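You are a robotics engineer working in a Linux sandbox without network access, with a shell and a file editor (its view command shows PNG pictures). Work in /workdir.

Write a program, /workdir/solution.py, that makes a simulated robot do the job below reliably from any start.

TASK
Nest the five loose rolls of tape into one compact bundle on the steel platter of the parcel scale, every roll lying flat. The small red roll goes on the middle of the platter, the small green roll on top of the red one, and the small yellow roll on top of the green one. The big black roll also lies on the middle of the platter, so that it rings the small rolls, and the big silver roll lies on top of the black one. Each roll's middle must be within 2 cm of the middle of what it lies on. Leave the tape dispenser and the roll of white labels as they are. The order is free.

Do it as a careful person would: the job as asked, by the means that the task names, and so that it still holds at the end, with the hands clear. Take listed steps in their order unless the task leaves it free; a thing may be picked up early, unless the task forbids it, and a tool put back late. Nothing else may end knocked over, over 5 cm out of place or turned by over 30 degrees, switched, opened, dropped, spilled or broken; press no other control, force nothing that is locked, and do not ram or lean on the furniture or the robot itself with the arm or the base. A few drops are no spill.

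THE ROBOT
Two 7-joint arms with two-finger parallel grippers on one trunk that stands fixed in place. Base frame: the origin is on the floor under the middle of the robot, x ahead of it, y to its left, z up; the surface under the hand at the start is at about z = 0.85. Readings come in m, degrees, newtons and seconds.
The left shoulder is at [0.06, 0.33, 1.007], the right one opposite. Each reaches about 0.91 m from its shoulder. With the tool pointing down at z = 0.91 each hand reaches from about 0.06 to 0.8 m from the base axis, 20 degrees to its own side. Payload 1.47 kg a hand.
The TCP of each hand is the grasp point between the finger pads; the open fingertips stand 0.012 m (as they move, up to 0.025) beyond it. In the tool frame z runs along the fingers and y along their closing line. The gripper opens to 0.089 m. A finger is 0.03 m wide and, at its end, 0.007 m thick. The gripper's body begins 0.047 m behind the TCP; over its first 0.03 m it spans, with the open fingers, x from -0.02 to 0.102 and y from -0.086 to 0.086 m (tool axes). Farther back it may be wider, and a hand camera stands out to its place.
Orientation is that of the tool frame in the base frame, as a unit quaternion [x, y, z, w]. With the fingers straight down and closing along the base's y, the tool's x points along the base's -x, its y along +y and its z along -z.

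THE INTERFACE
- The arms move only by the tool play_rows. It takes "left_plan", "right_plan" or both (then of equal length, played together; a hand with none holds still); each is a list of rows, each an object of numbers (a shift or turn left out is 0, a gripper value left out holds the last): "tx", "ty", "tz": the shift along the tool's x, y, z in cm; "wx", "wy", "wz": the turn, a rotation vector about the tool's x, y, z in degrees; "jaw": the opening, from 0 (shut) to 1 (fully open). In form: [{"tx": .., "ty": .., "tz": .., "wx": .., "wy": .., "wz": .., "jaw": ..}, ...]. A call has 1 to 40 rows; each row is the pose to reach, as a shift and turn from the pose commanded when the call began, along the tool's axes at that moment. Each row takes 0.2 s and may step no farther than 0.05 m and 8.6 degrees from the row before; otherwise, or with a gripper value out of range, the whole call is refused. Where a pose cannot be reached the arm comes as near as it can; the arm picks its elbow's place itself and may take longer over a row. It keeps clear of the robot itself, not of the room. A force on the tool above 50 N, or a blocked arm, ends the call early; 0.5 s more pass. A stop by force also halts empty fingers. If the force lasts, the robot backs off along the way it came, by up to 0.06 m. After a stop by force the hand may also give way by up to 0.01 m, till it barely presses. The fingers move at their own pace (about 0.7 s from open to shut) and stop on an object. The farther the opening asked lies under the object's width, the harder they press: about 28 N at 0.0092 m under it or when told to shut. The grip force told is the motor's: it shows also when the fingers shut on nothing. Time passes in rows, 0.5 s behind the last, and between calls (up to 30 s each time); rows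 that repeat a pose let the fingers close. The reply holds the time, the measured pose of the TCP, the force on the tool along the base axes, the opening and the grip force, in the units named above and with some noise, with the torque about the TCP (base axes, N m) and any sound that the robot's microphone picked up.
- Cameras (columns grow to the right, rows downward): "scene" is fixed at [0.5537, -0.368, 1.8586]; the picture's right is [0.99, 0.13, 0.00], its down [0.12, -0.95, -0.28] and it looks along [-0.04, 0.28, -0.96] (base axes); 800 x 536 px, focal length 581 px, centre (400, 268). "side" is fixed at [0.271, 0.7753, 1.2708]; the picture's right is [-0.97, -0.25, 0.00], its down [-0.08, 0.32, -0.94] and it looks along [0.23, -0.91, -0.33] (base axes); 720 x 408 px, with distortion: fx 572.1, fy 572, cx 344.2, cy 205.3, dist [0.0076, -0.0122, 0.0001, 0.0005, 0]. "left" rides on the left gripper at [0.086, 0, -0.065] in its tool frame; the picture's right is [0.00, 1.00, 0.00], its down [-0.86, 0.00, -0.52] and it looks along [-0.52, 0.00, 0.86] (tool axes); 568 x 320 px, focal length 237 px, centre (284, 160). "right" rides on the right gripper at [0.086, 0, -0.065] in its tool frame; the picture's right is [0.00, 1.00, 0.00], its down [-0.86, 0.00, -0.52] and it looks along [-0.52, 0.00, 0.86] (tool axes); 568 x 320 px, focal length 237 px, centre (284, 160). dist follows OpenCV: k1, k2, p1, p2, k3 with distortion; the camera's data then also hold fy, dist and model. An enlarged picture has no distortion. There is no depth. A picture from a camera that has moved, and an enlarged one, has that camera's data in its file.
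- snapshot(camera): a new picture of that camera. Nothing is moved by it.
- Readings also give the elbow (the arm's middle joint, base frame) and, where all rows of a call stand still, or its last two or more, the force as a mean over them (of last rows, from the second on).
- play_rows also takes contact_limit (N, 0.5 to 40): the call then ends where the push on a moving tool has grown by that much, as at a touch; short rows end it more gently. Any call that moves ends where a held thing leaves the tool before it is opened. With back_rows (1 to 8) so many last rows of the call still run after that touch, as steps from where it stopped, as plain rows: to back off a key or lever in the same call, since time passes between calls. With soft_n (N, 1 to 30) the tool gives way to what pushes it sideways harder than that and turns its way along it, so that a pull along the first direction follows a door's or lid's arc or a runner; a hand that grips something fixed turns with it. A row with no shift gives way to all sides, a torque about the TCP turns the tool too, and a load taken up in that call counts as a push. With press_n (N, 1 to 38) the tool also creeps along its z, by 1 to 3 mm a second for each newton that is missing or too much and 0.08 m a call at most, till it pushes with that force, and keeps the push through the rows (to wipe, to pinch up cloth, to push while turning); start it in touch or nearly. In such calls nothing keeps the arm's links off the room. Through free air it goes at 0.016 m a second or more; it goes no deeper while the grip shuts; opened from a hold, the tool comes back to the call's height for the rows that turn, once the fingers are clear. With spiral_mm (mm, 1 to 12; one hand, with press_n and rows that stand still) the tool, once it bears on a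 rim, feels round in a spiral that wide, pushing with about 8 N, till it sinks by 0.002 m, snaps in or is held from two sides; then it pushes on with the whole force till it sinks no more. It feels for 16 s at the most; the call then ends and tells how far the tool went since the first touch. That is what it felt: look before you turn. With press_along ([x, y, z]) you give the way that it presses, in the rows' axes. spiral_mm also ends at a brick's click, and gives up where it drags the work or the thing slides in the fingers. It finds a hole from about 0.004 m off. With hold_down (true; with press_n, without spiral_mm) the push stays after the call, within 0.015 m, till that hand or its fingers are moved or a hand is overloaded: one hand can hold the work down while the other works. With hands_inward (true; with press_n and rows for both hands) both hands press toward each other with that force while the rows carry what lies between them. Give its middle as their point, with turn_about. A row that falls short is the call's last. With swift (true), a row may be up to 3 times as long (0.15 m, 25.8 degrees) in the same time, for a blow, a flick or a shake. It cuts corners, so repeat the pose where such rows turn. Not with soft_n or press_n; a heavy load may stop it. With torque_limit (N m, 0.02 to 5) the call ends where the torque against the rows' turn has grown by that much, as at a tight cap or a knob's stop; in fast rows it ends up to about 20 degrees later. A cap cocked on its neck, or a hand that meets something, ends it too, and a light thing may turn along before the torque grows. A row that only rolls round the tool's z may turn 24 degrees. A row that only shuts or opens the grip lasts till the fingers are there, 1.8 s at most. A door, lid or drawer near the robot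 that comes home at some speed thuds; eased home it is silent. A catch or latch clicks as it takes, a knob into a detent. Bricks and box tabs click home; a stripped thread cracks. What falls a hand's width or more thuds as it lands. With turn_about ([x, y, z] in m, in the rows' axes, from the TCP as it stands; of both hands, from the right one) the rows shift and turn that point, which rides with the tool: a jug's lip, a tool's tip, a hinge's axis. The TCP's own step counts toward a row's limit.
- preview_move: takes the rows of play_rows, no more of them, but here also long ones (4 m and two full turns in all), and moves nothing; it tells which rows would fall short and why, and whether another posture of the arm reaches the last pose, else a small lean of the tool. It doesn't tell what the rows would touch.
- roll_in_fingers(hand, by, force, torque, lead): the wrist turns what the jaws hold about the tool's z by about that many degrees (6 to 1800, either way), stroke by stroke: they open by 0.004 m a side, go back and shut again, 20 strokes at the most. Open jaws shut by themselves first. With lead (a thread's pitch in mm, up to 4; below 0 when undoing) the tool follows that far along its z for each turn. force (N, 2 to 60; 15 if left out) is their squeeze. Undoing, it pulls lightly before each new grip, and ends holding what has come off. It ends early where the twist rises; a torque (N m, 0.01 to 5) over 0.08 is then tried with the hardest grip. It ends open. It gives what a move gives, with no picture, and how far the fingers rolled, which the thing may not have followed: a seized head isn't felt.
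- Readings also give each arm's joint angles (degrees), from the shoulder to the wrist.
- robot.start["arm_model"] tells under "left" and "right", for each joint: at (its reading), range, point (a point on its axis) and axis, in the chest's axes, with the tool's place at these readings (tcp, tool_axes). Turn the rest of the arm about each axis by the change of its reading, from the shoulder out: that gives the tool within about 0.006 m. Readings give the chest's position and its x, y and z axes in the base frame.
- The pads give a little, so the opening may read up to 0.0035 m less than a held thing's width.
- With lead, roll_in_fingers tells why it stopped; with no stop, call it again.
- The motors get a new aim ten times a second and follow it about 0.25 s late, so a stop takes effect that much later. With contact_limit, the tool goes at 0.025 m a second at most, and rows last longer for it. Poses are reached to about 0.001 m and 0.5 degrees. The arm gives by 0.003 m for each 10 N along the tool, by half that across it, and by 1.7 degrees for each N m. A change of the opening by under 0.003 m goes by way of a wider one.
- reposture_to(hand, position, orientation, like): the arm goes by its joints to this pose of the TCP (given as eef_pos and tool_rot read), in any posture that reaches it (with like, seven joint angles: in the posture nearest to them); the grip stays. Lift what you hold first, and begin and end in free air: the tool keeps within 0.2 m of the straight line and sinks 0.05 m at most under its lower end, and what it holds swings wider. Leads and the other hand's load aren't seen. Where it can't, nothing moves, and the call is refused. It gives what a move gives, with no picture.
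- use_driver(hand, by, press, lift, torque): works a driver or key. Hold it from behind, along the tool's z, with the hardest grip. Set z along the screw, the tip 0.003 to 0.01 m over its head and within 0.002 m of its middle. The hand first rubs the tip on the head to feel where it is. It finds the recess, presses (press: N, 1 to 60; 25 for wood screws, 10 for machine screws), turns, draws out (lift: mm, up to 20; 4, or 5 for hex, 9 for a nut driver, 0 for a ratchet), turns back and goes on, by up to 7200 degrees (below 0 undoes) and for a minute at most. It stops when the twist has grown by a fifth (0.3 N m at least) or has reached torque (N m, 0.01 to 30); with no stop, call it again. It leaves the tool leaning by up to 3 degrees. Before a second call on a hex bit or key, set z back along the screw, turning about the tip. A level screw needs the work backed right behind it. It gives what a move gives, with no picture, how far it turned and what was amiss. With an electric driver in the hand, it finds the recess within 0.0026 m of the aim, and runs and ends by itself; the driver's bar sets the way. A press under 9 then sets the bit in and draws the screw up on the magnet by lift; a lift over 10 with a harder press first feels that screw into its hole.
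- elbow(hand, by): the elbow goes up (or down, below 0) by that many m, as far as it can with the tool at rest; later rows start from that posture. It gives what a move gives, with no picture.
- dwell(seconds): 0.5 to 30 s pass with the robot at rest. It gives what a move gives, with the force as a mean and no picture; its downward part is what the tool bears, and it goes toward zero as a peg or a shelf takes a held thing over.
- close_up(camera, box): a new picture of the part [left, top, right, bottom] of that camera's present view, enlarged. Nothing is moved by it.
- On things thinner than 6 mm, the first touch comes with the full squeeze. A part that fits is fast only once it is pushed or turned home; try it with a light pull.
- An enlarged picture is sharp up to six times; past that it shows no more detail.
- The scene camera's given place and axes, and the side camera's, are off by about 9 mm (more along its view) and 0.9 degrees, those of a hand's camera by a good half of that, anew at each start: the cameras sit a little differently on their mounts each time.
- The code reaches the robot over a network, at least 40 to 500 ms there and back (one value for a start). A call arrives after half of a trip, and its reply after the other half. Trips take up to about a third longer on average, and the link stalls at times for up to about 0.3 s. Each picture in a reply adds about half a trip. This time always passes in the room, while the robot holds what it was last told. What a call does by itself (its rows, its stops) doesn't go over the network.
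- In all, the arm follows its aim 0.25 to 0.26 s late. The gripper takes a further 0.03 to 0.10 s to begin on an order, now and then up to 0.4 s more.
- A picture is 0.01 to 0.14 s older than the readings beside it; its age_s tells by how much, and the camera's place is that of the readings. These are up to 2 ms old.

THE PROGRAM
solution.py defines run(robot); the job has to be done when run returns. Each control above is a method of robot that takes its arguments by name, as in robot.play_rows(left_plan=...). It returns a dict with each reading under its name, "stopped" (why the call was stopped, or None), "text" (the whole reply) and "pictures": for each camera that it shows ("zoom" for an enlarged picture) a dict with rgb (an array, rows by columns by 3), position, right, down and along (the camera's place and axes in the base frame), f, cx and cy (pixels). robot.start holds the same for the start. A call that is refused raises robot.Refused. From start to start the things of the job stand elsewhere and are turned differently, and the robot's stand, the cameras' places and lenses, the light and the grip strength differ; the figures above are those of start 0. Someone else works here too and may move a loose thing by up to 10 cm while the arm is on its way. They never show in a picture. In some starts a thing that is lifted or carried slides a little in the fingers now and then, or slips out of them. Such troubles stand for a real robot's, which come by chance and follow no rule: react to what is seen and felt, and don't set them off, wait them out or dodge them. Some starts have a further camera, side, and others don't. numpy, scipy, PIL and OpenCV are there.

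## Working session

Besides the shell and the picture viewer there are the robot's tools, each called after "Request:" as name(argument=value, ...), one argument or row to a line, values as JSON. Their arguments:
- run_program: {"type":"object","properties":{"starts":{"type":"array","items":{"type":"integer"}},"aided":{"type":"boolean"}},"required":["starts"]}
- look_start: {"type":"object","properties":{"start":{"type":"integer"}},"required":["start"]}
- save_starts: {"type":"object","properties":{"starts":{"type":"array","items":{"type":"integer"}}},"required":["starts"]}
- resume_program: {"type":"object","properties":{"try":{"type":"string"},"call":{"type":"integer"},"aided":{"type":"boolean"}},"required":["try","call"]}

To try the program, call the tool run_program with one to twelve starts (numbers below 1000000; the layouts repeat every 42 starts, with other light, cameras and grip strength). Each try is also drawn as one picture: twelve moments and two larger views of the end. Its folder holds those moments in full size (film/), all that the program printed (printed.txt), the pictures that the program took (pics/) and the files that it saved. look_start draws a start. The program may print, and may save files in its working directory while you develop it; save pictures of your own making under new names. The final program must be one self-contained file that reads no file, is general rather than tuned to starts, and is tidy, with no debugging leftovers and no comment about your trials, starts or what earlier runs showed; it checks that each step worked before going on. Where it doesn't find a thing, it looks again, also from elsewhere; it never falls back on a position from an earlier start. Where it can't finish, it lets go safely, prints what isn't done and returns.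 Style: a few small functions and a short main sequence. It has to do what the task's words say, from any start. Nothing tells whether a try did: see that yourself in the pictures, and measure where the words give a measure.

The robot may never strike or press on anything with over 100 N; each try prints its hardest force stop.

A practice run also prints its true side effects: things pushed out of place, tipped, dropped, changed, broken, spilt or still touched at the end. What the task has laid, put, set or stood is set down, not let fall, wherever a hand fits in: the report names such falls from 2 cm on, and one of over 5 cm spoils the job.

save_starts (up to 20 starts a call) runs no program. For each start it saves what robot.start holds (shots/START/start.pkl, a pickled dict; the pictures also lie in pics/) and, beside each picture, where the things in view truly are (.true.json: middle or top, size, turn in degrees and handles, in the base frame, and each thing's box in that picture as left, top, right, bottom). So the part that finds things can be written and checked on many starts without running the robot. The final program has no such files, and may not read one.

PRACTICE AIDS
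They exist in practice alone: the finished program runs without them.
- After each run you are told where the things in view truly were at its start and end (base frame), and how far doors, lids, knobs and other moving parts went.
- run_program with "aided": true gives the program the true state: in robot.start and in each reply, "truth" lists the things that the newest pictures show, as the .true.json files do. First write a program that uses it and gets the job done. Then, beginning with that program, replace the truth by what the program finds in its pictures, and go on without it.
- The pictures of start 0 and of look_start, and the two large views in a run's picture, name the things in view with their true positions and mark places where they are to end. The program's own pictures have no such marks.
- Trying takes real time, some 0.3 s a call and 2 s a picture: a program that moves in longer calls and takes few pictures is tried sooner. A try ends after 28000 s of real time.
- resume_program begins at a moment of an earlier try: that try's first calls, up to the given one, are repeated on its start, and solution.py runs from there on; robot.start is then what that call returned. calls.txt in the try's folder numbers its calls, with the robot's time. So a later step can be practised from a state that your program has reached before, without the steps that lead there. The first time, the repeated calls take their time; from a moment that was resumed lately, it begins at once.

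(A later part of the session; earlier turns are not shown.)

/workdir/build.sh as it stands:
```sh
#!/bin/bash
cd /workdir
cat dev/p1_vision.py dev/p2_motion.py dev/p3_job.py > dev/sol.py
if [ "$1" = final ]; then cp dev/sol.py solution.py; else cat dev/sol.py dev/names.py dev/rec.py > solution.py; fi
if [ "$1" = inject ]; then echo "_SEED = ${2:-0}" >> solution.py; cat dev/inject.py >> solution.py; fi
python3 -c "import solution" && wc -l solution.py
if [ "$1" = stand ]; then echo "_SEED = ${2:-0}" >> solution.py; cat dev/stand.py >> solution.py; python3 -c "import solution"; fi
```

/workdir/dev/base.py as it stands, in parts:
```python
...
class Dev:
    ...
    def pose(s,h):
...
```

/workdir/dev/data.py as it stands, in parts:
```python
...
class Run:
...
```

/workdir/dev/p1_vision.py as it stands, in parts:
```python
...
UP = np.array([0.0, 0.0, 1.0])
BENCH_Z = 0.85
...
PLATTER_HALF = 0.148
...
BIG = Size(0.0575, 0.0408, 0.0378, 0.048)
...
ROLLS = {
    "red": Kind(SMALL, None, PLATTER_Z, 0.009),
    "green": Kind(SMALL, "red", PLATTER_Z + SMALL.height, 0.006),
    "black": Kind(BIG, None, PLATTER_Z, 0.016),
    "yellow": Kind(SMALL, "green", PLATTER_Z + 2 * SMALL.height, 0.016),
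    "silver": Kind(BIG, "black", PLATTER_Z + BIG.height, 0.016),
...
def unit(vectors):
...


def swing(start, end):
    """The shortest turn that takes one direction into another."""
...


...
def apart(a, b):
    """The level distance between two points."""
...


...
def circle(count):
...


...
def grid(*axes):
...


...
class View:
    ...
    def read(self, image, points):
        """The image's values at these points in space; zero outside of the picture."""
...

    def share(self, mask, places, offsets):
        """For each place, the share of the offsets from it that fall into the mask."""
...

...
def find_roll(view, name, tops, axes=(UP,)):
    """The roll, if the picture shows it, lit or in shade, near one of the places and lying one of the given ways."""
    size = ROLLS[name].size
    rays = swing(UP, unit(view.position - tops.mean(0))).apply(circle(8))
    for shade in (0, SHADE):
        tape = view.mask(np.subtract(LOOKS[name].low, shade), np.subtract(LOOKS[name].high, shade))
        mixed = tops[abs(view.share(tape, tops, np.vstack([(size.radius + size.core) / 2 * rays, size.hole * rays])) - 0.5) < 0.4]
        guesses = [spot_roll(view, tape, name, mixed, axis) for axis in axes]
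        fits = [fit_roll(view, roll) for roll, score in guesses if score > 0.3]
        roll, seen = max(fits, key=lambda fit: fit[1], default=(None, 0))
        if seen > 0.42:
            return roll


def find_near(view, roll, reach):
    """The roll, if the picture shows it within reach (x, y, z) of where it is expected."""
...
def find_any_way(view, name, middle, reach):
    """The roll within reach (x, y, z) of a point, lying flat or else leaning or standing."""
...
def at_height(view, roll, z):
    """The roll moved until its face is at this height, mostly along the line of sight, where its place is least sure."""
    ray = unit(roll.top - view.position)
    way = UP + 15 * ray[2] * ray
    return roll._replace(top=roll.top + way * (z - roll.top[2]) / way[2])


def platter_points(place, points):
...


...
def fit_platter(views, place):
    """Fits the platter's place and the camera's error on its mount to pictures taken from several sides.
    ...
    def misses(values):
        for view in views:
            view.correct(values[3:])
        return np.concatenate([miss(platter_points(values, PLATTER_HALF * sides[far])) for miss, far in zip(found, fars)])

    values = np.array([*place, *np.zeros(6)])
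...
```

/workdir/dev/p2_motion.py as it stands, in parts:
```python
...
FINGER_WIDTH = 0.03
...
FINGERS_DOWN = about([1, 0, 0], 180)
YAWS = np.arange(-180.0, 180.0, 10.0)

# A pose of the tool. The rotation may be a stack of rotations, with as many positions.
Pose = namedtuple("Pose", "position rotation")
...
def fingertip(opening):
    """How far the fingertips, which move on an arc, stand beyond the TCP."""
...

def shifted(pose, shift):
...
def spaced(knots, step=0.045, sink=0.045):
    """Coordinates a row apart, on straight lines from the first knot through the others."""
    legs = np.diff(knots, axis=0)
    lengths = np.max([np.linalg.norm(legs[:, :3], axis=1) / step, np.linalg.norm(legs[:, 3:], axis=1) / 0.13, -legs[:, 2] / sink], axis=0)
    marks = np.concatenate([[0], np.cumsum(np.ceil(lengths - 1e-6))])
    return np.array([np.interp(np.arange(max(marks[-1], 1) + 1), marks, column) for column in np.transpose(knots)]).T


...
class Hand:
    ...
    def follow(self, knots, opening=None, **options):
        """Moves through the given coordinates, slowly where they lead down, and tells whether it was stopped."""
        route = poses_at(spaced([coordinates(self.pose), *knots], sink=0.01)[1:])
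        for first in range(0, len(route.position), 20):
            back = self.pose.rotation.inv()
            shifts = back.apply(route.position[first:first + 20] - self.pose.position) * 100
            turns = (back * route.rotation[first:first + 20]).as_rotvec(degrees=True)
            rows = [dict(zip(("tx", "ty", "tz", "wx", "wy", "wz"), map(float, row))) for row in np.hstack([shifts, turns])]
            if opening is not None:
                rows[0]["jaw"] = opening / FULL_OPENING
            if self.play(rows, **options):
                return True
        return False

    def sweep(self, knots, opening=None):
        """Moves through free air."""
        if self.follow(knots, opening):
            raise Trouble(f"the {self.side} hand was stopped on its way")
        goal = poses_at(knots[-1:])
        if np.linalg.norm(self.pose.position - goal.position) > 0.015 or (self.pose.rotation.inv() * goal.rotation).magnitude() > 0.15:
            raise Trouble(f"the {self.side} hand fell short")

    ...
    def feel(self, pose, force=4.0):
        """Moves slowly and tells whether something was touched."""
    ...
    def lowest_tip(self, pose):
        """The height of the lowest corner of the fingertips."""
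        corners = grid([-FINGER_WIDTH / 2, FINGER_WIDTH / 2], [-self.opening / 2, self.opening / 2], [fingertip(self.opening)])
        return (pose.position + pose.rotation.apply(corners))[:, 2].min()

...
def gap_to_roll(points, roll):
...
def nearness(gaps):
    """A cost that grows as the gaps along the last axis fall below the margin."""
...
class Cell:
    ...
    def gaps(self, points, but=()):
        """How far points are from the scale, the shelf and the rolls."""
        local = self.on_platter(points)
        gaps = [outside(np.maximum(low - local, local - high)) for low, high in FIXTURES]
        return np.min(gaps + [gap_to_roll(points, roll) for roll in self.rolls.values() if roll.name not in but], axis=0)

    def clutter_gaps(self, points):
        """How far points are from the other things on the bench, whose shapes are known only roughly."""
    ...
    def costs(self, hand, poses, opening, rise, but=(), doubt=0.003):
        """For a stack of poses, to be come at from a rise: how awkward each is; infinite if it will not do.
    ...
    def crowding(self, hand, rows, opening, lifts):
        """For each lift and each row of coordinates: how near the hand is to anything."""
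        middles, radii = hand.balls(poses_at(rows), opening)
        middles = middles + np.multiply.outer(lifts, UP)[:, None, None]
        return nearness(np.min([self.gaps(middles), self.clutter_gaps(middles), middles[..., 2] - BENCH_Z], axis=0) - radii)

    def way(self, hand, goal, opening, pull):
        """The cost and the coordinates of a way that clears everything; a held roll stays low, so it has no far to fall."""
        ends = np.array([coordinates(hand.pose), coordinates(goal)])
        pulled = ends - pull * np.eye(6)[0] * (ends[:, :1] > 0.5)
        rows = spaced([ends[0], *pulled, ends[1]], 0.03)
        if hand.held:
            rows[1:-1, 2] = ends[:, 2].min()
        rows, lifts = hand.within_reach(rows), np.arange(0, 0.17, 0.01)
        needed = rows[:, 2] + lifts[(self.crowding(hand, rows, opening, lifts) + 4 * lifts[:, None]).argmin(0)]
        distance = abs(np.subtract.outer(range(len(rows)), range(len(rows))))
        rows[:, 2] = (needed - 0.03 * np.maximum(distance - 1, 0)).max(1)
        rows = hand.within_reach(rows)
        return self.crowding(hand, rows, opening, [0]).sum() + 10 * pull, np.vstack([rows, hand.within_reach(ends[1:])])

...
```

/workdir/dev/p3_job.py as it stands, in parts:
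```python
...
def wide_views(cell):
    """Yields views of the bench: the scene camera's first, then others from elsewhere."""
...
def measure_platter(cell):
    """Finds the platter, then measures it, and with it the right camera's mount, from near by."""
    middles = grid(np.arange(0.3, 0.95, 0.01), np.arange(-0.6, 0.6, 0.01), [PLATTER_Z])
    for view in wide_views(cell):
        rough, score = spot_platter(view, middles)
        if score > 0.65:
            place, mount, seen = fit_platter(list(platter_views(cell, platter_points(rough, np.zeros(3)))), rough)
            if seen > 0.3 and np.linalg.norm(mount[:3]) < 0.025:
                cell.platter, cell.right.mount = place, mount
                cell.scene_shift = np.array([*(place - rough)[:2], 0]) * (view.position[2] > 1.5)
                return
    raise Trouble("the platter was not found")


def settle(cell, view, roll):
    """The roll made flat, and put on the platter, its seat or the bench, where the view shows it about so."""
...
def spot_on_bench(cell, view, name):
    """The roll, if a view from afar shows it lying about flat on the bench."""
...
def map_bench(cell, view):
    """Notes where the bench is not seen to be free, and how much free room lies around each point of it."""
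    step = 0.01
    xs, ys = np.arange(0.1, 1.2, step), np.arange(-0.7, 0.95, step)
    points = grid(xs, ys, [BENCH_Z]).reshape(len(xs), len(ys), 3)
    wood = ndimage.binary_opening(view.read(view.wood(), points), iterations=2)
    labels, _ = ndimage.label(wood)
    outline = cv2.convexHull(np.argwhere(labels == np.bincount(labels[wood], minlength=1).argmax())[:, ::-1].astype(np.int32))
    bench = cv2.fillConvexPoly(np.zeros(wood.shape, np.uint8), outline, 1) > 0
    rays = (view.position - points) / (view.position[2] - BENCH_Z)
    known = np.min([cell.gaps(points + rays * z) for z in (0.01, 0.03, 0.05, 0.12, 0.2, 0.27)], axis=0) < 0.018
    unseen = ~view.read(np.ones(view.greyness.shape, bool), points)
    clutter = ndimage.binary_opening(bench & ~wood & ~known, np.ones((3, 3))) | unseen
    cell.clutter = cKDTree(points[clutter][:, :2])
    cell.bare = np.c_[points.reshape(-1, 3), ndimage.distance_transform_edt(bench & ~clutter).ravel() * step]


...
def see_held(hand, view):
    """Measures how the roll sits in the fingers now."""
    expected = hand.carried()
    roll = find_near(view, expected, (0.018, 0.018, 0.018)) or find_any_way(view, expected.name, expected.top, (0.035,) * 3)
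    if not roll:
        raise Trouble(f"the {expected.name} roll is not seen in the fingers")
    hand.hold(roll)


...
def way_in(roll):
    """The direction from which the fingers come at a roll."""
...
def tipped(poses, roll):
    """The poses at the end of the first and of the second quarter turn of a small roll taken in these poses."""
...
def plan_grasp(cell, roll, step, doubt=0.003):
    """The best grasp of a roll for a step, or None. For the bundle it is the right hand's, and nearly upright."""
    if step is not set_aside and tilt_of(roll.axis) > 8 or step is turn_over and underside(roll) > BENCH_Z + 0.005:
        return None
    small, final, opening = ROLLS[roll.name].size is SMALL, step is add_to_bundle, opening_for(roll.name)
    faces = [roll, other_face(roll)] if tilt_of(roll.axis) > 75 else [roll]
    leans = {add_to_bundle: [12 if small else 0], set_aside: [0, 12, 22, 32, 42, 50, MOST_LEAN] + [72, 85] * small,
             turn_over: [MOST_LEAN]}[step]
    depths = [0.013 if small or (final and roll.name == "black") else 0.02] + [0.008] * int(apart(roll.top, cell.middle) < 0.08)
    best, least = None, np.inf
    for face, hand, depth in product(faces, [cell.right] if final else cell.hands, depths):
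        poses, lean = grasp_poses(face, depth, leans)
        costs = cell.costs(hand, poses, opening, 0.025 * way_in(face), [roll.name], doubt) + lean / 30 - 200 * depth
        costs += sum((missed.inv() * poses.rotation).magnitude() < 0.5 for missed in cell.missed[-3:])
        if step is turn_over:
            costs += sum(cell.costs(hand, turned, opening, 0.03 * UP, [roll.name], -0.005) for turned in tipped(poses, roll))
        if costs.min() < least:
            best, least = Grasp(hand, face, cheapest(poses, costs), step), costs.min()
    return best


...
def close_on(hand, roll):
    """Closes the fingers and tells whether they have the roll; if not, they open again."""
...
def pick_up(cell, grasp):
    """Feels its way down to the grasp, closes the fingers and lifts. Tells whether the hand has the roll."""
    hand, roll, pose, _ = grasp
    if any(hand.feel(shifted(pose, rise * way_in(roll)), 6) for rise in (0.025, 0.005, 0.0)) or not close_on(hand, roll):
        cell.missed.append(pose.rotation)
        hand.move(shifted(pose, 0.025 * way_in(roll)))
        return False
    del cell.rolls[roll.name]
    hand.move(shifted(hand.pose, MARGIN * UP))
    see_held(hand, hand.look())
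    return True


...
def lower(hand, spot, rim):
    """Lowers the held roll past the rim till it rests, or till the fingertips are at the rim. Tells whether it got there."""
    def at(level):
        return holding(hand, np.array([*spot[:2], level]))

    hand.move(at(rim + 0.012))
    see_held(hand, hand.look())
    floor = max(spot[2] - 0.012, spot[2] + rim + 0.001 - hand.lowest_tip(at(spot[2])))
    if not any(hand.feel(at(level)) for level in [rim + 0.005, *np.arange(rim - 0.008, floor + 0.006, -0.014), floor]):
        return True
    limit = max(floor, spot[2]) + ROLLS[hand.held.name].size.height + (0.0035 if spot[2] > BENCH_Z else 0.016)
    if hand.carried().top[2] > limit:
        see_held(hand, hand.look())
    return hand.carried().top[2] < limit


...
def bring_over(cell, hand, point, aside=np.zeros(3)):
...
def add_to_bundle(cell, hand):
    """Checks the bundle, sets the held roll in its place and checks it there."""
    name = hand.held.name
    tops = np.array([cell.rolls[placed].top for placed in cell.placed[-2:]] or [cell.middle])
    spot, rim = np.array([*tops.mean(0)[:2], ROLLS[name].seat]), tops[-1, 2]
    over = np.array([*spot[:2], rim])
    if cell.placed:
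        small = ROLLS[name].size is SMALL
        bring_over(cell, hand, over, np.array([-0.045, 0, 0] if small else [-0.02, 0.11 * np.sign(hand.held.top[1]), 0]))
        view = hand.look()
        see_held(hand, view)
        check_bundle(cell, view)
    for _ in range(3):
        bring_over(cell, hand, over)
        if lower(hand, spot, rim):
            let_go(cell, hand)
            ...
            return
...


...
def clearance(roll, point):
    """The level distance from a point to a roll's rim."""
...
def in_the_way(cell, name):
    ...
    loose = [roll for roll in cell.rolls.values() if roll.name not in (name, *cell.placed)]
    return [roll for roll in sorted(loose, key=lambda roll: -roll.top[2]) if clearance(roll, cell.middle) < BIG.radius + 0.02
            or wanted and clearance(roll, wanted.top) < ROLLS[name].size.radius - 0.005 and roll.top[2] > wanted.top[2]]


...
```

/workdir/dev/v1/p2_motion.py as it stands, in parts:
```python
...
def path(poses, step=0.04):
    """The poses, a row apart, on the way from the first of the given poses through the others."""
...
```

```bash
cd /workdir && ./build.sh >/dev/null && python3 dev/mock.py 0 3 7 12 2>&1 | grep -v "time" | sed 's/ cpu.*//' > /tmp/before.txt; cp dev/p[123]_*.py dev/v5/; python3 - <<'E'
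def sub(path, old, new):
    s=open(path).read(); assert s.count(old)==1,(path,old,s.count(old)); open(path,'w').write(s.replace(old,new))
V,M,J='dev/p1_vision.py','dev/p2_motion.py','dev/p3_job.py'
sub(V,'''    rays = swing(UP, unit(view.position - tops.mean(0))).apply(circle(8))
''','''    rays = swing(UP, unit(view.position - tops.mean(0))).apply(circle(8))
    probes = np.vstack([(size.radius + size.core) / 2 * rays, size.hole * rays])
''')
sub(V,'''view.share(tape, tops, np.vstack([(size.radius + size.core) / 2 * rays, size.hole * rays]))''','''view.share(tape, tops, probes)''')
sub(V,'''"""The roll moved until its face is at this height, mostly along the line of sight, where its place is least sure."""''','''"""The roll moved until its face is at this height, mostly along the line of sight, which is least sure."""''')
sub(V,'''        return np.concatenate([miss(platter_points(values, PLATTER_HALF * sides[far])) for miss, far in zip(found, fars)])
''','''        outline = platter_points(values, PLATTER_HALF * sides)
        return np.concatenate([miss(outline[far]) for miss, far in zip(found, fars)])
''')
sub(M,'''    lengths = np.max([np.linalg.norm(legs[:, :3], axis=1) / step, np.linalg.norm(legs[:, 3:], axis=1) / 0.13, -legs[:, 2] / sink], axis=0)
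''','''    shifts, turns = np.linalg.norm(legs[:, :3], axis=1), np.linalg.norm(legs[:, 3:], axis=1)
    lengths = np.max([shifts / step, turns / 0.13, -legs[:, 2] / sink], axis=0)
''')
sub(M,'''dict(zip(("tx", "ty", "tz", "wx", "wy", "wz"), map(float, row)))''','''dict(zip(ROW_KEYS, map(float, row)))''')
sub(M,'''YAWS = np.arange(-180.0, 180.0, 10.0)
''','''YAWS = np.arange(-180.0, 180.0, 10.0)
ROW_KEYS = ("tx", "ty", "tz", "wx", "wy", "wz")
''')
sub(M,'''        if np.linalg.norm(self.pose.position - goal.position) > 0.015 or (self.pose.rotation.inv() * goal.rotation).magnitude() > 0.15:
''','''        turn = self.pose.rotation.inv() * goal.rotation
        if np.linalg.norm(self.pose.position - goal.position) > 0.015 or turn.magnitude() > 0.15:
''')
sub(M,'''        corners = grid([-FINGER_WIDTH / 2, FINGER_WIDTH / 2], [-self.opening / 2, self.opening / 2], [fingertip(self.opening)])
''','''        corners = grid([-0.5, 0.5], [-0.5, 0.5], [1]) * [FINGER_WIDTH, self.opening, fingertip(self.opening)]
''')
sub(M,'''        return np.min(gaps + [gap_to_roll(points, roll) for roll in self.rolls.values() if roll.name not in but], axis=0)
''','''        gaps += [gap_to_roll(points, roll) for roll in self.rolls.values() if roll.name not in but]
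        return np.min(gaps, axis=0)
''')
sub(M,'''        return nearness(np.min([self.gaps(middles), self.clutter_gaps(middles), middles[..., 2] - BENCH_Z], axis=0) - radii)
''','''        gaps = np.min([self.gaps(middles), self.clutter_gaps(middles), middles[..., 2] - BENCH_Z], axis=0)
        return nearness(gaps - radii)
''')
sub(M,'''"""The cost and the coordinates of a way that clears everything; a held roll stays low, so it has no far to fall."""''','''"""The cost and the coordinates of a way that clears everything and lifts a held roll no more than needed."""''')
sub(J,'''    for view in wide_views(cell):
        roll = (spot_on_bench(cell, view, name)
                or settle(cell, view, find_any_way(view, name, np.array([0.62, 0.05, BENCH_Z + 0.06]), (0.48, 0.72, 0.05))))
''','''    middle, reach = np.array([0.62, 0.05, BENCH_Z + 0.06]), (0.48, 0.72, 0.05)
    for view in wide_views(cell):
        roll = spot_on_bench(cell, view, name) or settle(cell, view, find_any_way(view, name, middle, reach))
''')
sub(J,'''    outline = cv2.convexHull(np.argwhere(labels == np.bincount(labels[wood], minlength=1).argmax())[:, ::-1].astype(np.int32))
''','''    largest = labels == np.bincount(labels[wood], minlength=1).argmax()
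    outline = cv2.convexHull(np.argwhere(largest)[:, ::-1].astype(np.int32))
''')
sub(J,'''find_near(view, expected, (0.018, 0.018, 0.018)) or''','''find_near(view, expected, (0.018,) * 3) or''')
sub(J,'''    depths = [0.013 if small or (final and roll.name == "black") else 0.02] + [0.008] * int(apart(roll.top, cell.middle) < 0.08)
''','''    depths = [0.013 if small or (final and roll.name == "black") else 0.02]
    if apart(roll.top, cell.middle) < 0.08:
        depths.append(0.008)
''')
sub(J,'''            costs += sum(cell.costs(hand, turned, opening, 0.03 * UP, [roll.name], -0.005) for turned in tipped(poses, roll))
''','''            for turned in tipped(poses, roll):
                costs += cell.costs(hand, turned, opening, 0.03 * UP, [roll.name], -0.005)
''')
sub(J,'''    if any(hand.feel(shifted(pose, rise * way_in(roll)), 6) for rise in (0.025, 0.005, 0.0)) or not close_on(hand, roll):
''','''    touched = any(hand.feel(shifted(pose, rise * way_in(roll)), 6) for rise in (0.025, 0.005, 0.0))
    if touched or not close_on(hand, roll):
''')
sub(J,'''"""Lowers the held roll past the rim till it rests, or till the fingertips are at the rim. Tells whether it got there."""''','''"""Lowers the held roll past the rim till it rests or the fingertips are at the rim. Tells whether it got there."""''')
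sub(J,'''        bring_over(cell, hand, over, np.array([-0.045, 0, 0] if small else [-0.02, 0.11 * np.sign(hand.held.top[1]), 0]))
''','''        aside = [-0.045, 0, 0] if small else [-0.02, 0.11 * np.sign(hand.held.top[1]), 0]
        bring_over(cell, hand, over, np.array(aside))
''')
sub(J,'''    return [roll for roll in sorted(loose, key=lambda roll: -roll.top[2]) if clearance(roll, cell.middle) < BIG.radius + 0.02
''','''    loose.sort(key=lambda roll: -roll.top[2])
    return [roll for roll in loose if clearance(roll, cell.middle) < BIG.radius + 0.02
''')
E
./build.sh >/dev/null && python3 dev/mock.py 0 3 7 12 2>&1 | grep -v "time" | sed 's/ cpu.*//' > /tmp/after.txt; diff /tmp/before.txt /tmp/after.txt && echo same; cat /tmp/after.txt | head -6; awk 'length>120{print FILENAME":"FNR}' dev/p[123]_*.py
python3 - <<'E'
import sys,pickle,numpy as np
sys.path.insert(0,'/workdir/dev'); sys.path.insert(0,'/workdir')
import glob
from data import *
R=Run('runs/020_start177'); 
vs=[R.view(k) for k in (2,3,4)]
print(S.fit_platter(vs,R.place+[.01,.005,0]), R.place)
print([S.find_roll(R.view(1),n,S.grid(np.arange(.12,1.12,.005),np.arange(-.65,.8,.005),[.85+S.ROLLS[n].size.height])).top.round(3) for n in S.ORDER])
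E
./build.sh final; mkdir -p dev/v6; cp dev/p[123]_*.py solution.py dev/v6/; tail -22 solution.py
```

```text
same
All five rolls are nested on the platter.
sim 222.7534507507281
    r red 12 -0 a | r green 12 100 a | r black 50 30 s | r black 0 30 a | r yellow 12 30 a | l silver 0 0 s | r silver 0 0 a
All five rolls are nested on the platter.
sim 268.22483961282535
    r red 12 -0 a | r green 12 -0 a | l black 12 30 s | r black 0 0 a | l yellow 0 0 s | r yellow 12 -0 a | l silver 12 -10 s | r silver 0 0 a
(array([ 0.66042746, -0.26876047,  0.00076801]), array([-0.00331348, -0.00469074, -0.00677215,  0.00800795, -0.00618743,
       -0.00747249]), np.float64(0.7027777777777777)) [ 0.6604 -0.2688  0.0008]
[array([ 0.669, -0.078,  0.871]), array([0.397, 0.184, 0.866]), array([0.773, 0.159, 0.911]), array([0.559, 0.06 , 0.883]), array([0.874, 0.387, 0.906])]
1168 solution.py
            attempt(set_aside, cell, hand)
        if hand.held:
            attempt(put_down_here, hand)
        if not attempt(cell.park, hand):
            attempt(cell.travel, hand, Pose(hand.rest.position, hand.pose.rotation))
        if hand.pose.position[0] < 0.45 and hand.pose.position[2] > 1.05:
            attempt(hand.unwind)


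def run(robot):
    cell = Cell(robot)
    for hand in cell.hands:
        attempt(hand.unwind)
    for _ in range(16):
        if attempt(take_stock, cell):
            if cell.placed == ORDER:
                break
            attempt(build_bundle, cell)
        withdraw(cell)
    withdraw(cell)
    left = ORDER[len(cell.placed):]
    print("Not done. Not in place: " + ", ".join(left) if left else "All five rolls are nested on the platter.")
```

Request:
run_program(
  starts=[20,21,22,23,24,25,26,27,28,29,30,31],
  aided=false,
)

```text
start 20: the program ran to its end; ended at 178 s after 136 calls; force stops 0; side effects: none; picture: runs/021_start20/film.png
truly, at the start (base frame, m): insulating tape middle [0.58, 0.011, 0.859], turned -73.0 degrees; parcel scale platter top [0.61, -0.27, 0.908], turned -90.0 degrees; insulating tape middle [0.746, -0.023, 0.859], turned 137.0 degrees; duct tape middle [0.89, -0.093, 0.874], turned 96.0 degrees; insulating tape middle [0.344, 0.19, 0.859], turned -26.0 degrees; duct tape middle [0.422, 0.05, 0.874], turned 38.0 degrees; parcel scale pan middle [0.61, -0.27, 0.904], slid to -0.0 (shut -0.002, open 0.012); tape dispenser middle [0.41, 0.4, 0.886], turned -80.0 degrees; parcel scale power switch middle [0.767, -0.2, 1.025], turned to 90.0 degrees (shut 0.0, open 90.0); parcel scale tare button middle [0.772, -0.345, 1.025], slid to -0.0 (shut 0.0, open 0.004)
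truly, at the end (base frame, m): insulating tape middle [0.609, -0.27, 0.917], turned -74.0 degrees; parcel scale platter top [0.61, -0.27, 0.908], turned -90.0 degrees; insulating tape middle [0.609, -0.271, 0.936], turned 136.0 degrees; duct tape middle [0.608, -0.271, 0.932], turned 96.0 degrees; insulating tape middle [0.608, -0.27, 0.955], turned -28.0 degrees; duct tape middle [0.606, -0.272, 0.98], turned 38.0 degrees; drive hub middle [0.39, 0.55, 0.869], turned 90.0 degrees; tape dispenser middle [0.41, 0.4, 0.886], turned -80.0 degrees; water strainer middle [0.38, 0.68, 0.882], turned 90.0 degrees
truly, parts that move: parcel scale pan slides from -2 (shut) to 12 (open) mm: -0 at the start, -0 to 0.4 on the way, 0.4 at the end; parcel scale power switch turns from 0 (shut) to 90 (open) degrees: 90 at the start, 90 to 90 on the way, 90 at the end; parcel scale tare button slides from 0 (shut) to 4 (open) mm: -0 at the start, -0 to -0 on the way, -0 at the end; packing bench middle drawer slides from 0 (shut) to 382 (open) mm: 0 at the start, 0 to 0 on the way, 0 at the end
All five rolls are nested on the platter.

start 21: the program ran to its end; ended at 245 s after 165 calls; force stops 0; side effects: none; picture: runs/021_start21/film.png
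truly, at the start (base frame, m): insulating tape middle [0.399, -0.178, 0.859], turned -97.0 degrees; parcel scale platter top [0.66, -0.22, 0.908], turned -90.0 degrees; insulating tape middle [0.477, -0.028, 0.859], turned -36.0 degrees; duct tape middle [0.872, -0.014, 0.874], turned 168.0 degrees; insulating tape middle [0.653, -0.002, 0.859], turned -79.0 degrees; duct tape middle [0.679, 0.27, 0.874], turned 127.0 degrees; tape dispenser middle [0.46, 0.45, 0.886], turned -80.0 degrees; parcel scale pan middle [0.66, -0.22, 0.904], slid to -0.0 (shut -0.002, open 0.012)
truly, at the end (base frame, m): insulating tape middle [0.659, -0.221, 0.917], turned -97.0 degrees; parcel scale platter top [0.66, -0.22, 0.908], turned -90.0 degrees; insulating tape middle [0.659, -0.221, 0.936], turned -35.0 degrees; duct tape middle [0.66, -0.221, 0.932], turned 165.0 degrees; insulating tape middle [0.661, -0.22, 0.955], turned -77.0 degrees; duct tape middle [0.66, -0.222, 0.98], turned 129.0 degrees; tape dispenser middle [0.46, 0.45, 0.886], turned -80.0 degrees; drive hub middle [0.44, 0.6, 0.869], turned 90.0 degrees
truly, parts that move: parcel scale pan slides from -2 (shut) to 12 (open) mm: -0 at the start, -0 to 0.4 on the way, 0.4 at the end; parcel scale tare button slides from 0 (shut) to 4 (open) mm: -0 at the start, -0 to -0 on the way, -0 at the end; parcel scale power switch turns from 0 (shut) to 90 (open) degrees: 90 at the start, 90 to 90 on the way, 90 at the end; packing bench top drawer slides from 0 (shut) to 382 (open) mm: 0 at the start, 0 to 0 on the way, 0 at the end; packing bench middle drawer slides from 0 (shut) to 382 (open) mm: 0 at the start, 0 to 0 on the way, 0 at the end
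All five rolls are nested on the platter.

start 22: the program ran to its end; ended at 308 s after 173 calls; force stops 0; side effects: none; picture: runs/021_start22/film.png
truly, at the start (base frame, m): insulating tape middle [0.41, -0.132, 0.859], turned 119.0 degrees; parcel scale platter top [0.66, -0.27, 0.908], turned -90.0 degrees; insulating tape middle [0.523, 0.213, 0.859], turned -21.0 degrees; duct tape middle [0.616, -0.04, 0.874], turned 147.0 degrees; insulating tape middle [0.391, 0.261, 0.859], turned 110.0 degrees; duct tape middle [0.793, 0.274, 0.874], turned 175.0 degrees; tape dispenser middle [0.46, 0.4, 0.886], turned -80.0 degrees; parcel scale pan middle [0.66, -0.27, 0.904], slid to -0.0 (shut -0.002, open 0.012)
truly, at the end (base frame, m): insulating tape middle [0.659, -0.27, 0.917], turned 116.0 degrees; parcel scale platter top [0.66, -0.27, 0.908], turned -90.0 degrees; insulating tape middle [0.66, -0.271, 0.936], turned -20.0 degrees; duct tape middle [0.658, -0.271, 0.932], turned -165.0 degrees; insulating tape middle [0.658, -0.27, 0.955], turned 104.0 degrees; duct tape middle [0.658, -0.272, 0.98], turned 156.0 degrees; drive hub middle [0.44, 0.55, 0.869], turned 90.0 degrees; tape dispenser middle [0.46, 0.4, 0.886], turned -80.0 degrees; water strainer middle [0.43, 0.68, 0.882], turned 90.0 degrees
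truly, parts that move: parcel scale pan slides from -2 (shut) to 12 (open) mm: -0 at the start, -0 to 0.4 on the way, 0.4 at the end; parcel scale tare button slides from 0 (shut) to 4 (open) mm: -0 at the start, -0 to -0 on the way, -0 at the end; parcel scale power switch turns from 0 (shut) to 90 (open) degrees: 90 at the start, 90 to 90 on the way, 90 at the end; packing bench top drawer slides from 0 (shut) to 382 (open) mm: 0 at the start, 0 to 0 on the way, 0 at the end; packing bench middle drawer slides from 0 (shut) to 382 (open) mm: 0 at the start, 0 to 0 on the way, 0 at the end; label printer print button slides from 0 (shut) to 4 (open) mm: -0 at the start, -0 to -0 on the way, -0 at the end; label printer label dial turns from 0 (shut) to 120 (open) degrees: 0 at the start, 0 to 0 on the way, 0 at the end
the black roll left the fingers
the silver roll left the fingers
the left hand was stopped on its way
All five rolls are nested on the platter.

start 23: the program ran to its end; ended at 251 s after 177 calls; force stops 0; side effects: none; picture: runs/021_start23/film.png
truly, at the start (base frame, m): insulating tape middle [0.473, -0.065, 0.859], turned 131.0 degrees; parcel scale platter top [0.66, -0.22, 0.908], turned -90.0 degrees; insulating tape middle [0.386, 0.033, 0.859], turned -178.0 degrees; duct tape middle [0.756, 0.044, 0.874], turned -48.0 degrees; insulating tape middle [0.428, 0.136, 0.859], turned 88.0 degrees; duct tape middle [0.576, 0.179, 0.874], turned 178.0 degrees; parcel scale pan middle [0.66, -0.22, 0.904], slid to -0.0 (shut -0.002, open 0.012); tape dispenser middle [0.46, 0.45, 0.886], turned -80.0 degrees
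truly, at the end (base frame, m): insulating tape middle [0.659, -0.22, 0.917], turned 131.0 degrees; parcel scale platter top [0.66, -0.22, 0.908], turned -90.0 degrees; insulating tape middle [0.659, -0.221, 0.936], turned -180.0 degrees; duct tape middle [0.659, -0.22, 0.932], turned -47.0 degrees; insulating tape middle [0.659, -0.221, 0.955], turned 85.0 degrees; duct tape middle [0.66, -0.221, 0.98], turned -110.0 degrees; tape dispenser middle [0.46, 0.45, 0.886], turned -80.0 degrees; drive hub middle [0.44, 0.6, 0.869], turned 90.0 degrees; water strainer middle [0.43, 0.73, 0.882], turned 90.0 degrees
truly, parts that move: parcel scale pan slides from -2 (shut) to 12 (open) mm: -0 at the start, -0 to 0.4 on the way, 0.4 at the end; parcel scale tare button slides from 0 (shut) to 4 (open) mm: -0 at the start, -0 to -0 on the way, -0 at the end; parcel scale power switch turns from 0 (shut) to 90 (open) degrees: 90 at the start, 90 to 90 on the way, 90 at the end; packing bench top drawer slides from 0 (shut) to 382 (open) mm: 0 at the start, 0 to 0 on the way, 0 at the end; packing bench middle drawer slides from 0 (shut) to 382 (open) mm: 0 at the start, 0 to 0 on the way, 0 at the end
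the silver roll left the fingers
All five rolls are nested on the platter.

start 24: the program ran to its end; ended at 249 s after 181 calls; force stops 0; side effects: none; picture: runs/021_start24/film.png
truly, at the start (base frame, m): insulating tape middle [0.393, -0.174, 0.859], turned 108.0 degrees; parcel scale platter top [0.66, -0.22, 0.908], turned -90.0 degrees; insulating tape middle [0.407, 0.109, 0.859], turned -50.0 degrees; duct tape middle [0.711, 0.258, 0.874], turned -65.0 degrees; insulating tape middle [0.41, 0.324, 0.859], turned 179.0 degrees; duct tape middle [0.643, 0.47, 0.874], turned 0.0 degrees; parcel scale pan middle [0.66, -0.22, 0.904], slid to -0.0 (shut -0.002, open 0.012); parcel scale power switch middle [0.817, -0.15, 1.025], turned to 90.0 degrees (shut 0.0, open 90.0); tape dispenser middle [0.46, 0.45, 0.886], turned -80.0 degrees
truly, at the end (base frame, m): insulating tape middle [0.661, -0.221, 0.917], turned 106.0 degrees; parcel scale platter top [0.66, -0.22, 0.908], turned -90.0 degrees; insulating tape middle [0.661, -0.222, 0.936], turned -45.0 degrees; duct tape middle [0.658, -0.222, 0.932], turned -72.0 degrees; insulating tape middle [0.659, -0.222, 0.955], turned 178.0 degrees; duct tape middle [0.657, -0.223, 0.98], turned 5.0 degrees; tape dispenser middle [0.46, 0.45, 0.886], turned -80.0 degrees; drive hub middle [0.44, 0.6, 0.869], turned 90.0 degrees; water strainer middle [0.43, 0.73, 0.882], turned 90.0 degrees
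truly, parts that move: parcel scale pan slides from -2 (shut) to 12 (open) mm: -0 at the start, -0 to 0.4 on the way, 0.4 at the end; parcel scale power switch turns from 0 (shut) to 90 (open) degrees: 90 at the start, 90 to 90 on the way, 90 at the end; parcel scale tare button slides from 0 (shut) to 4 (open) mm: -0 at the start, -0 to -0 on the way, -0 at the end; packing bench top drawer slides from 0 (shut) to 382 (open) mm: 0 at the start, 0 to 0 on the way, 0 at the end; packing bench middle drawer slides from 0 (shut) to 382 (open) mm: 0 at the start, 0 to 0 on the way, 0 at the end; label printer print button slides from 0 (shut) to 4 (open) mm: -0 at the start, -0 to -0 on the way, -0 at the end; label printer label dial turns from 0 (shut) to 120 (open) degrees: 0 at the start, 0 to 0 on the way, 0 at the end; label printer lid turns from 0 (shut) to 88 (open) degrees: -0 at the start, -0 to -0 on the way, -0 at the end
All five rolls are nested on the platter.

start 25: the program ran to its end; ended at 246 s after 161 calls; force stops 0; side effects: none; picture: runs/021_start25/film.png
truly, at the start (base frame, m): insulating tape middle [0.512, -0.034, 0.859], turned -42.0 degrees; parcel scale platter top [0.71, -0.22, 0.908], turned -90.0 degrees; insulating tape middle [0.465, 0.204, 0.859], turned 73.0 degrees; duct tape middle [0.896, 0.073, 0.874], turned -23.0 degrees; insulating tape middle [0.647, 0.06, 0.859], turned -78.0 degrees; duct tape middle [0.608, 0.225, 0.874], turned 118.0 degrees; tape dispenser middle [0.51, 0.45, 0.886], turned -80.0 degrees; parcel scale pan middle [0.71, -0.22, 0.904], slid to -0.0 (shut -0.002, open 0.012)
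truly, at the end (base frame, m): insulating tape middle [0.709, -0.223, 0.917], turned -43.0 degrees; parcel scale platter top [0.71, -0.22, 0.908], turned -90.0 degrees; insulating tape middle [0.709, -0.223, 0.936], turned 74.0 degrees; duct tape middle [0.708, -0.222, 0.932], turned -36.0 degrees; insulating tape middle [0.709, -0.224, 0.955], turned -83.0 degrees; duct tape middle [0.708, -0.222, 0.98], turned 88.0 degrees; tape dispenser middle [0.51, 0.45, 0.886], turned -80.0 degrees
truly, parts that move: parcel scale pan slides from -2 (shut) to 12 (open) mm: -0 at the start, -0 to 0.4 on the way, 0.4 at the end; parcel scale tare button slides from 0 (shut) to 4 (open) mm: -0 at the start, -0 to -0 on the way, -0 at the end; parcel scale power switch turns from 0 (shut) to 90 (open) degrees: 90 at the start, 90 to 90 on the way, 90 at the end; packing bench top drawer slides from 0 (shut) to 382 (open) mm: 0 at the start, 0 to 0 on the way, 0 at the end; packing bench middle drawer slides from 0 (shut) to 382 (open) mm: 0 at the start, 0 to 0 on the way, 0 at the end
All five rolls are nested on the platter.

start 26: the program ran to its end; ended at 215 s after 150 calls; force stops 0; side effects: none; picture: runs/021_start26/film.png
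truly, at the start (base frame, m): insulating tape middle [0.525, -0.312, 0.859], turned -71.0 degrees; parcel scale platter top [0.71, -0.27, 0.908], turned -90.0 degrees; insulating tape middle [0.581, 0.146, 0.859], turned 178.0 degrees; duct tape middle [0.631, 0.039, 0.874], turned 0.0 degrees; insulating tape middle [0.453, 0.226, 0.859], turned -94.0 degrees; duct tape middle [0.817, 0.123, 0.874], turned 105.0 degrees; tape dispenser middle [0.51, 0.4, 0.886], turned -80.0 degrees; parcel scale pan middle [0.71, -0.27, 0.904], slid to -0.0 (shut -0.002, open 0.012)
truly, at the end (base frame, m): insulating tape middle [0.709, -0.271, 0.917], turned -72.0 degrees; parcel scale platter top [0.71, -0.27, 0.908], turned -90.0 degrees; insulating tape middle [0.71, -0.272, 0.936], turned 178.0 degrees; duct tape middle [0.708, -0.271, 0.932], turned -95.0 degrees; insulating tape middle [0.708, -0.272, 0.955], turned -93.0 degrees; duct tape middle [0.707, -0.272, 0.98], turned 95.0 degrees; drive hub middle [0.49, 0.55, 0.869], turned 90.0 degrees; tape dispenser middle [0.51, 0.4, 0.886], turned -80.0 degrees
truly, parts that move: parcel scale pan slides from -2 (shut) to 12 (open) mm: -0 at the start, -0 to 0.4 on the way, 0.4 at the end; parcel scale tare button slides from 0 (shut) to 4 (open) mm: -0 at the start, -0 to -0 on the way, -0 at the end; parcel scale power switch turns from 0 (shut) to 90 (open) degrees: 90 at the start, 90 to 90 on the way, 90 at the end; packing bench top drawer slides from 0 (shut) to 382 (open) mm: 0 at the start, 0 to 0 on the way, 0 at the end; packing bench middle drawer slides from 0 (shut) to 382 (open) mm: 0 at the start, 0 to 0 on the way, 0 at the end; label printer print button slides from 0 (shut) to 4 (open) mm: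 -0 at the start, -0 to -0 on the way, -0 at the end
All five rolls are nested on the platter.

start 27: the program ran to its end; ended at 261 s after 166 calls; force stops 0; side effects: none; picture: runs/021_start27/film.png
truly, at the start (base frame, m): insulating tape middle [0.655, 0.128, 0.859], turned -78.0 degrees; parcel scale platter top [0.66, -0.17, 0.908], turned -90.0 degrees; insulating tape middle [0.523, 0.179, 0.859], turned -89.0 degrees; duct tape middle [0.707, 0.376, 0.874], turned 3.0 degrees; insulating tape middle [0.433, 0.258, 0.859], turned 115.0 degrees; duct tape middle [0.594, 0.527, 0.874], turned -73.0 degrees; tape dispenser middle [0.46, 0.5, 0.886], turned -80.0 degrees; carton middle [0.56, -0.75, 0.915], turned -87.0 degrees
truly, at the end (base frame, m): insulating tape middle [0.661, -0.169, 0.917], turned -78.0 degrees; parcel scale platter top [0.66, -0.17, 0.908], turned -90.0 degrees; insulating tape middle [0.661, -0.169, 0.936], turned -89.0 degrees; duct tape middle [0.661, -0.171, 0.932], turned 3.0 degrees; insulating tape middle [0.66, -0.17, 0.955], turned 115.0 degrees; duct tape middle [0.661, -0.171, 0.98], turned -81.0 degrees; tape dispenser middle [0.46, 0.5, 0.886], turned -80.0 degrees; drive hub middle [0.44, 0.65, 0.869], turned 90.0 degrees; water strainer middle [0.43, 0.78, 0.882], turned 90.0 degrees; carton middle [0.56, -0.75, 0.915], turned -87.0 degrees
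truly, parts that move: parcel scale pan slides from -2 (shut) to 12 (open) mm: -0 at the start, -0 to 0.4 on the way, 0.4 at the end; parcel scale tare button slides from 0 (shut) to 4 (open) mm: -0 at the start, -0 to -0 on the way, -0 at the end; parcel scale power switch turns from 0 (shut) to 90 (open) degrees: 90 at the start, 90 to 90 on the way, 90 at the end; packing bench top drawer slides from 0 (shut) to 382 (open) mm: 0 at the start, 0 to 0 on the way, 0 at the end; packing bench middle drawer slides from 0 (shut) to 382 (open) mm: 0 at the start, 0 to 0 on the way, 0 at the end; label printer print button slides from 0 (shut) to 4 (open) mm: -0 at the start, -0 to -0 on the way, -0 at the end; label printer label dial turns from 0 (shut) to 120 (open) degrees: 0 at the start, 0 to 0 on the way, 0 at the end; label printer lid turns from 0 (shut) to 88 (open) degrees: -0 at the start, -0 to -0 on the way, -0 at the end
All five rolls are nested on the platter.

start 28: the program ran to its end; ended at 305 s after 216 calls; force stops 0; side effects: none; picture: runs/021_start28/film.png
truly, at the start (base frame, m): insulating tape middle [0.53, -0.031, 0.859], turned 64.0 degrees; parcel scale platter top [0.61, -0.22, 0.908], turned -90.0 degrees; insulating tape middle [0.493, 0.057, 0.859], turned 95.0 degrees; duct tape middle [0.809, 0.278, 0.874], turned -52.0 degrees; insulating tape middle [0.344, 0.141, 0.859], turned -32.0 degrees; duct tape middle [0.578, 0.51, 0.874], turned 42.0 degrees; parcel scale pan middle [0.61, -0.22, 0.904], slid to -0.0 (shut -0.002, open 0.012); tape dispenser middle [0.41, 0.45, 0.886], turned -80.0 degrees; parcel scale power switch middle [0.767, -0.15, 1.025], turned to 90.0 degrees (shut 0.0, open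 90.0); parcel scale tare button middle [0.772, -0.295, 1.025], slid to -0.0 (shut 0.0, open 0.004)
truly, at the end (base frame, m): insulating tape middle [0.609, -0.221, 0.917], turned 64.0 degrees; parcel scale platter top [0.61, -0.22, 0.908], turned -90.0 degrees; insulating tape middle [0.609, -0.222, 0.936], turned 95.0 degrees; duct tape middle [0.609, -0.221, 0.932], turned -11.0 degrees; insulating tape middle [0.608, -0.223, 0.955], turned -30.0 degrees; duct tape middle [0.61, -0.223, 0.98], turned 41.0 degrees; tape dispenser middle [0.41, 0.45, 0.886], turned -80.0 degrees; drive hub middle [0.39, 0.6, 0.869], turned 90.0 degrees; water strainer middle [0.38, 0.73, 0.882], turned 90.0 degrees; carton middle [0.51, -0.8, 0.915], turned -87.0 degrees
truly, parts that move: parcel scale pan slides from -2 (shut) to 12 (open) mm: -0 at the start, -0 to 0.4 on the way, 0.4 at the end; parcel scale power switch turns from 0 (shut) to 90 (open) degrees: 90 at the start, 90 to 90 on the way, 90 at the end; parcel scale tare button slides from 0 (shut) to 4 (open) mm: -0 at the start, -0 to -0 on the way, -0 at the end; packing bench top drawer slides from 0 (shut) to 382 (open) mm: 0 at the start, 0 to 0 on the way, 0 at the end; packing bench middle drawer slides from 0 (shut) to 382 (open) mm: 0 at the start, 0 to 0 on the way, 0 at the end; label printer print button slides from 0 (shut) to 4 (open) mm: -0 at the start, -0 to -0 on the way, -0 at the end; label printer lid turns from 0 (shut) to 88 (open) degrees: -0 at the start, -0 to -0 on the way, -0 at the end; label printer label dial turns from 0 (shut) to 120 (open) degrees: 0 at the start, 0 to 0 on the way, 0 at the end
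the black roll left the fingers
the black roll left the fingers
All five rolls are nested on the platter.

start 29: the program ran to its end; ended at 330 s after 228 calls; force stops 0; side effects: none; picture: runs/021_start29/film.png
truly, at the start (base frame, m): insulating tape middle [0.362, -0.085, 0.859], turned 103.0 degrees; parcel scale platter top [0.61, -0.22, 0.908], turned -90.0 degrees; insulating tape middle [0.581, 0.056, 0.859], turned 114.0 degrees; duct tape middle [0.789, 0.337, 0.874], turned 87.0 degrees; insulating tape middle [0.387, 0.249, 0.859], turned 180.0 degrees; duct tape middle [0.541, 0.404, 0.874], turned 20.0 degrees; parcel scale pan middle [0.61, -0.22, 0.904], slid to -0.0 (shut -0.002, open 0.012); parcel scale power switch middle [0.767, -0.15, 1.025], turned to 90.0 degrees (shut 0.0, open 90.0); tape dispenser middle [0.41, 0.45, 0.886], turned -80.0 degrees; parcel scale tare button middle [0.772, -0.295, 1.025], slid to -0.0 (shut 0.0, open 0.004); drive hub middle [0.39, 0.6, 0.869], turned 90.0 degrees
truly, at the end (base frame, m): insulating tape middle [0.611, -0.221, 0.917], turned 115.0 degrees; parcel scale platter top [0.61, -0.22, 0.908], turned -90.0 degrees; insulating tape middle [0.61, -0.221, 0.936], turned 115.0 degrees; duct tape middle [0.609, -0.22, 0.932], turned 95.0 degrees; insulating tape middle [0.609, -0.223, 0.955], turned -175.0 degrees; duct tape middle [0.608, -0.223, 0.98], turned 28.0 degrees; tape dispenser middle [0.41, 0.45, 0.886], turned -80.0 degrees; drive hub middle [0.39, 0.6, 0.869], turned 90.0 degrees; water strainer middle [0.38, 0.73, 0.882], turned 90.0 degrees; carton middle [0.51, -0.8, 0.915], turned -87.0 degrees
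truly, parts that move: parcel scale pan slides from -2 (shut) to 12 (open) mm: -0 at the start, -0 to 0.4 on the way, 0.4 at the end; parcel scale power switch turns from 0 (shut) to 90 (open) degrees: 90 at the start, 90 to 90 on the way, 90 at the end; parcel scale tare button slides from 0 (shut) to 4 (open) mm: -0 at the start, -0 to -0 on the way, -0 at the end; packing bench top drawer slides from 0 (shut) to 382 (open) mm: 0 at the start, 0 to 0 on the way, 0 at the end; packing bench middle drawer slides from 0 (shut) to 382 (open) mm: 0 at the start, 0 to 0 on the way, 0 at the end; label printer print button slides from 0 (shut) to 4 (open) mm: -0 at the start, -0 to -0 on the way, -0 at the end; label printer lid turns from 0 (shut) to 88 (open) degrees: -0 at the start, -0 to -0 on the way, -0 at the end; label printer label dial turns from 0 (shut) to 120 (open) degrees: 0 at the start, 0 to 0 on the way, 0 at the end
the red roll left the fingers
the black roll left the fingers
the black roll left the fingers
the left hand was stopped on its way
the silver roll left the fingers
the left hand was stopped on its way
All five rolls are nested on the platter.

start 30: the program ran to its end; ended at 183 s after 137 calls; force stops 0; side effects: none; picture: runs/021_start30/film.png
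truly, at the start (base frame, m): insulating tape middle [0.522, -0.034, 0.859], turned -91.0 degrees; parcel scale platter top [0.66, -0.22, 0.908], turned -90.0 degrees; insulating tape middle [0.638, 0.085, 0.859], turned 124.0 degrees; duct tape middle [0.507, 0.143, 0.874], turned 0.0 degrees; insulating tape middle [0.431, 0.278, 0.859], turned 121.0 degrees; duct tape middle [0.651, 0.342, 0.874], turned 169.0 degrees; tape dispenser middle [0.46, 0.45, 0.886], turned -80.0 degrees; parcel scale pan middle [0.66, -0.22, 0.904], slid to -0.0 (shut -0.002, open 0.012); drive hub middle [0.44, 0.6, 0.869], turned 90.0 degrees
truly, at the end (base frame, m): insulating tape middle [0.66, -0.218, 0.917], turned -92.0 degrees; parcel scale platter top [0.66, -0.22, 0.908], turned -90.0 degrees; insulating tape middle [0.66, -0.218, 0.936], turned 124.0 degrees; duct tape middle [0.661, -0.218, 0.932], turned -1.0 degrees; insulating tape middle [0.659, -0.218, 0.955], turned 119.0 degrees; duct tape middle [0.661, -0.218, 0.98], turned 167.0 degrees; tape dispenser middle [0.46, 0.45, 0.886], turned -80.0 degrees; drive hub middle [0.44, 0.6, 0.869], turned 90.0 degrees
truly, parts that move: parcel scale pan slides from -2 (shut) to 12 (open) mm: -0 at the start, -0 to 0.4 on the way, 0.4 at the end; parcel scale tare button slides from 0 (shut) to 4 (open) mm: -0 at the start, -0 to -0 on the way, -0 at the end; parcel scale power switch turns from 0 (shut) to 90 (open) degrees: 90 at the start, 90 to 90 on the way, 90 at the end; packing bench top drawer slides from 0 (shut) to 382 (open) mm: 0 at the start, 0 to 0 on the way, 0 at the end; packing bench middle drawer slides from 0 (shut) to 382 (open) mm: 0 at the start, 0 to 0 on the way, 0 at the end; label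 printer print button slides from 0 (shut) to 4 (open) mm: -0 at the start, -0 to -0 on the way, -0 at the end
All five rolls are nested on the platter.

start 31: the program ran to its end; ended at 304 s after 192 calls; force stops 0; side effects: none; picture: runs/021_start31/film.png
truly, at the start (base frame, m): insulating tape middle [0.436, -0.307, 0.859], turned -112.0 degrees; parcel scale platter top [0.66, -0.22, 0.908], turned -90.0 degrees; insulating tape middle [0.418, 0.181, 0.859], turned 149.0 degrees; duct tape middle [0.836, 0.173, 0.874], turned 65.0 degrees; insulating tape middle [0.484, -0.054, 0.859], turned -9.0 degrees; duct tape middle [0.622, 0.412, 0.874], turned 114.0 degrees; parcel scale pan middle [0.66, -0.22, 0.904], slid to -0.0 (shut -0.002, open 0.012); tape dispenser middle [0.46, 0.45, 0.886], turned -80.0 degrees
truly, at the end (base frame, m): insulating tape middle [0.659, -0.221, 0.917], turned -111.0 degrees; parcel scale platter top [0.66, -0.22, 0.908], turned -90.0 degrees; insulating tape middle [0.66, -0.222, 0.936], turned 149.0 degrees; duct tape middle [0.66, -0.223, 0.932], turned 55.0 degrees; insulating tape middle [0.659, -0.223, 0.955], turned -8.0 degrees; duct tape middle [0.659, -0.223, 0.98], turned 109.0 degrees; tape dispenser middle [0.46, 0.45, 0.886], turned -80.0 degrees; drive hub middle [0.44, 0.6, 0.869], turned 90.0 degrees; water strainer middle [0.43, 0.73, 0.882], turned 90.0 degrees
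truly, parts that move: parcel scale pan slides from -2 (shut) to 12 (open) mm: -0 at the start, -0 to 0.4 on the way, 0.4 at the end; parcel scale tare button slides from 0 (shut) to 4 (open) mm: -0 at the start, -0 to -0 on the way, -0 at the end; parcel scale power switch turns from 0 (shut) to 90 (open) degrees: 90 at the start, 90 to 90 on the way, 90 at the end; packing bench top drawer slides from 0 (shut) to 382 (open) mm: 0 at the start, 0 to 0 on the way, 0 at the end; packing bench middle drawer slides from 0 (shut) to 382 (open) mm: 0 at the start, 0 to 0 on the way, 0 at the end; label printer print button slides from 0 (shut) to 4 (open) mm: -0 at the start, -0 to -0 on the way, -0 at the end; label printer label dial turns from 0 (shut) to 120 (open) degrees: 0 at the start, 0 to 0 on the way, 0 at the end; label printer lid turns from 0 (shut) to 88 (open) degrees: -0 at the start, -0 to -0 on the way, -0 at the end
the black roll left the fingers
the black roll left the fingers
All five rolls are nested on the platter.
```

```bash
cd /workdir; ls runs/021_start29; grep -i -c "stop" runs/021_start29/calls.txt; head -3 runs/021_start29/calls.txt; cat > dev/endmont.py <<'E'
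import sys,glob,cv2,json,numpy as np
rows=[]
for d in sorted(glob.glob(sys.argv[1]),key=lambda d:int(d.split('start')[1])):
    fs=sorted(glob.glob(d+'/pics/*_right.png')); f=fs[-1]
    im=cv2.imread(f); h,w=im.shape[:2]
    t=cv2.resize(im[20:300,w//2-140:w//2+140],(300,300)); cv2.putText(t,d.split('start')[1],(5,22),0,.7,(0,0,255),2); rows.append(t)
while len(rows)%4: rows.append(0*rows[0])
cv2.imwrite(sys.argv[2],np.vstack([np.hstack(rows[i:i+4]) for i in range(0,len(rows),4)]))
E
python3 dev/endmont.py 'runs/021_*' dev/end021.png
```

```text
calls.txt
film
film.png
pics
printed.txt
solution.py
0
1 3.2 s reposture_to
2 5.9 s reposture_to
3 6.0 s snapshot
```

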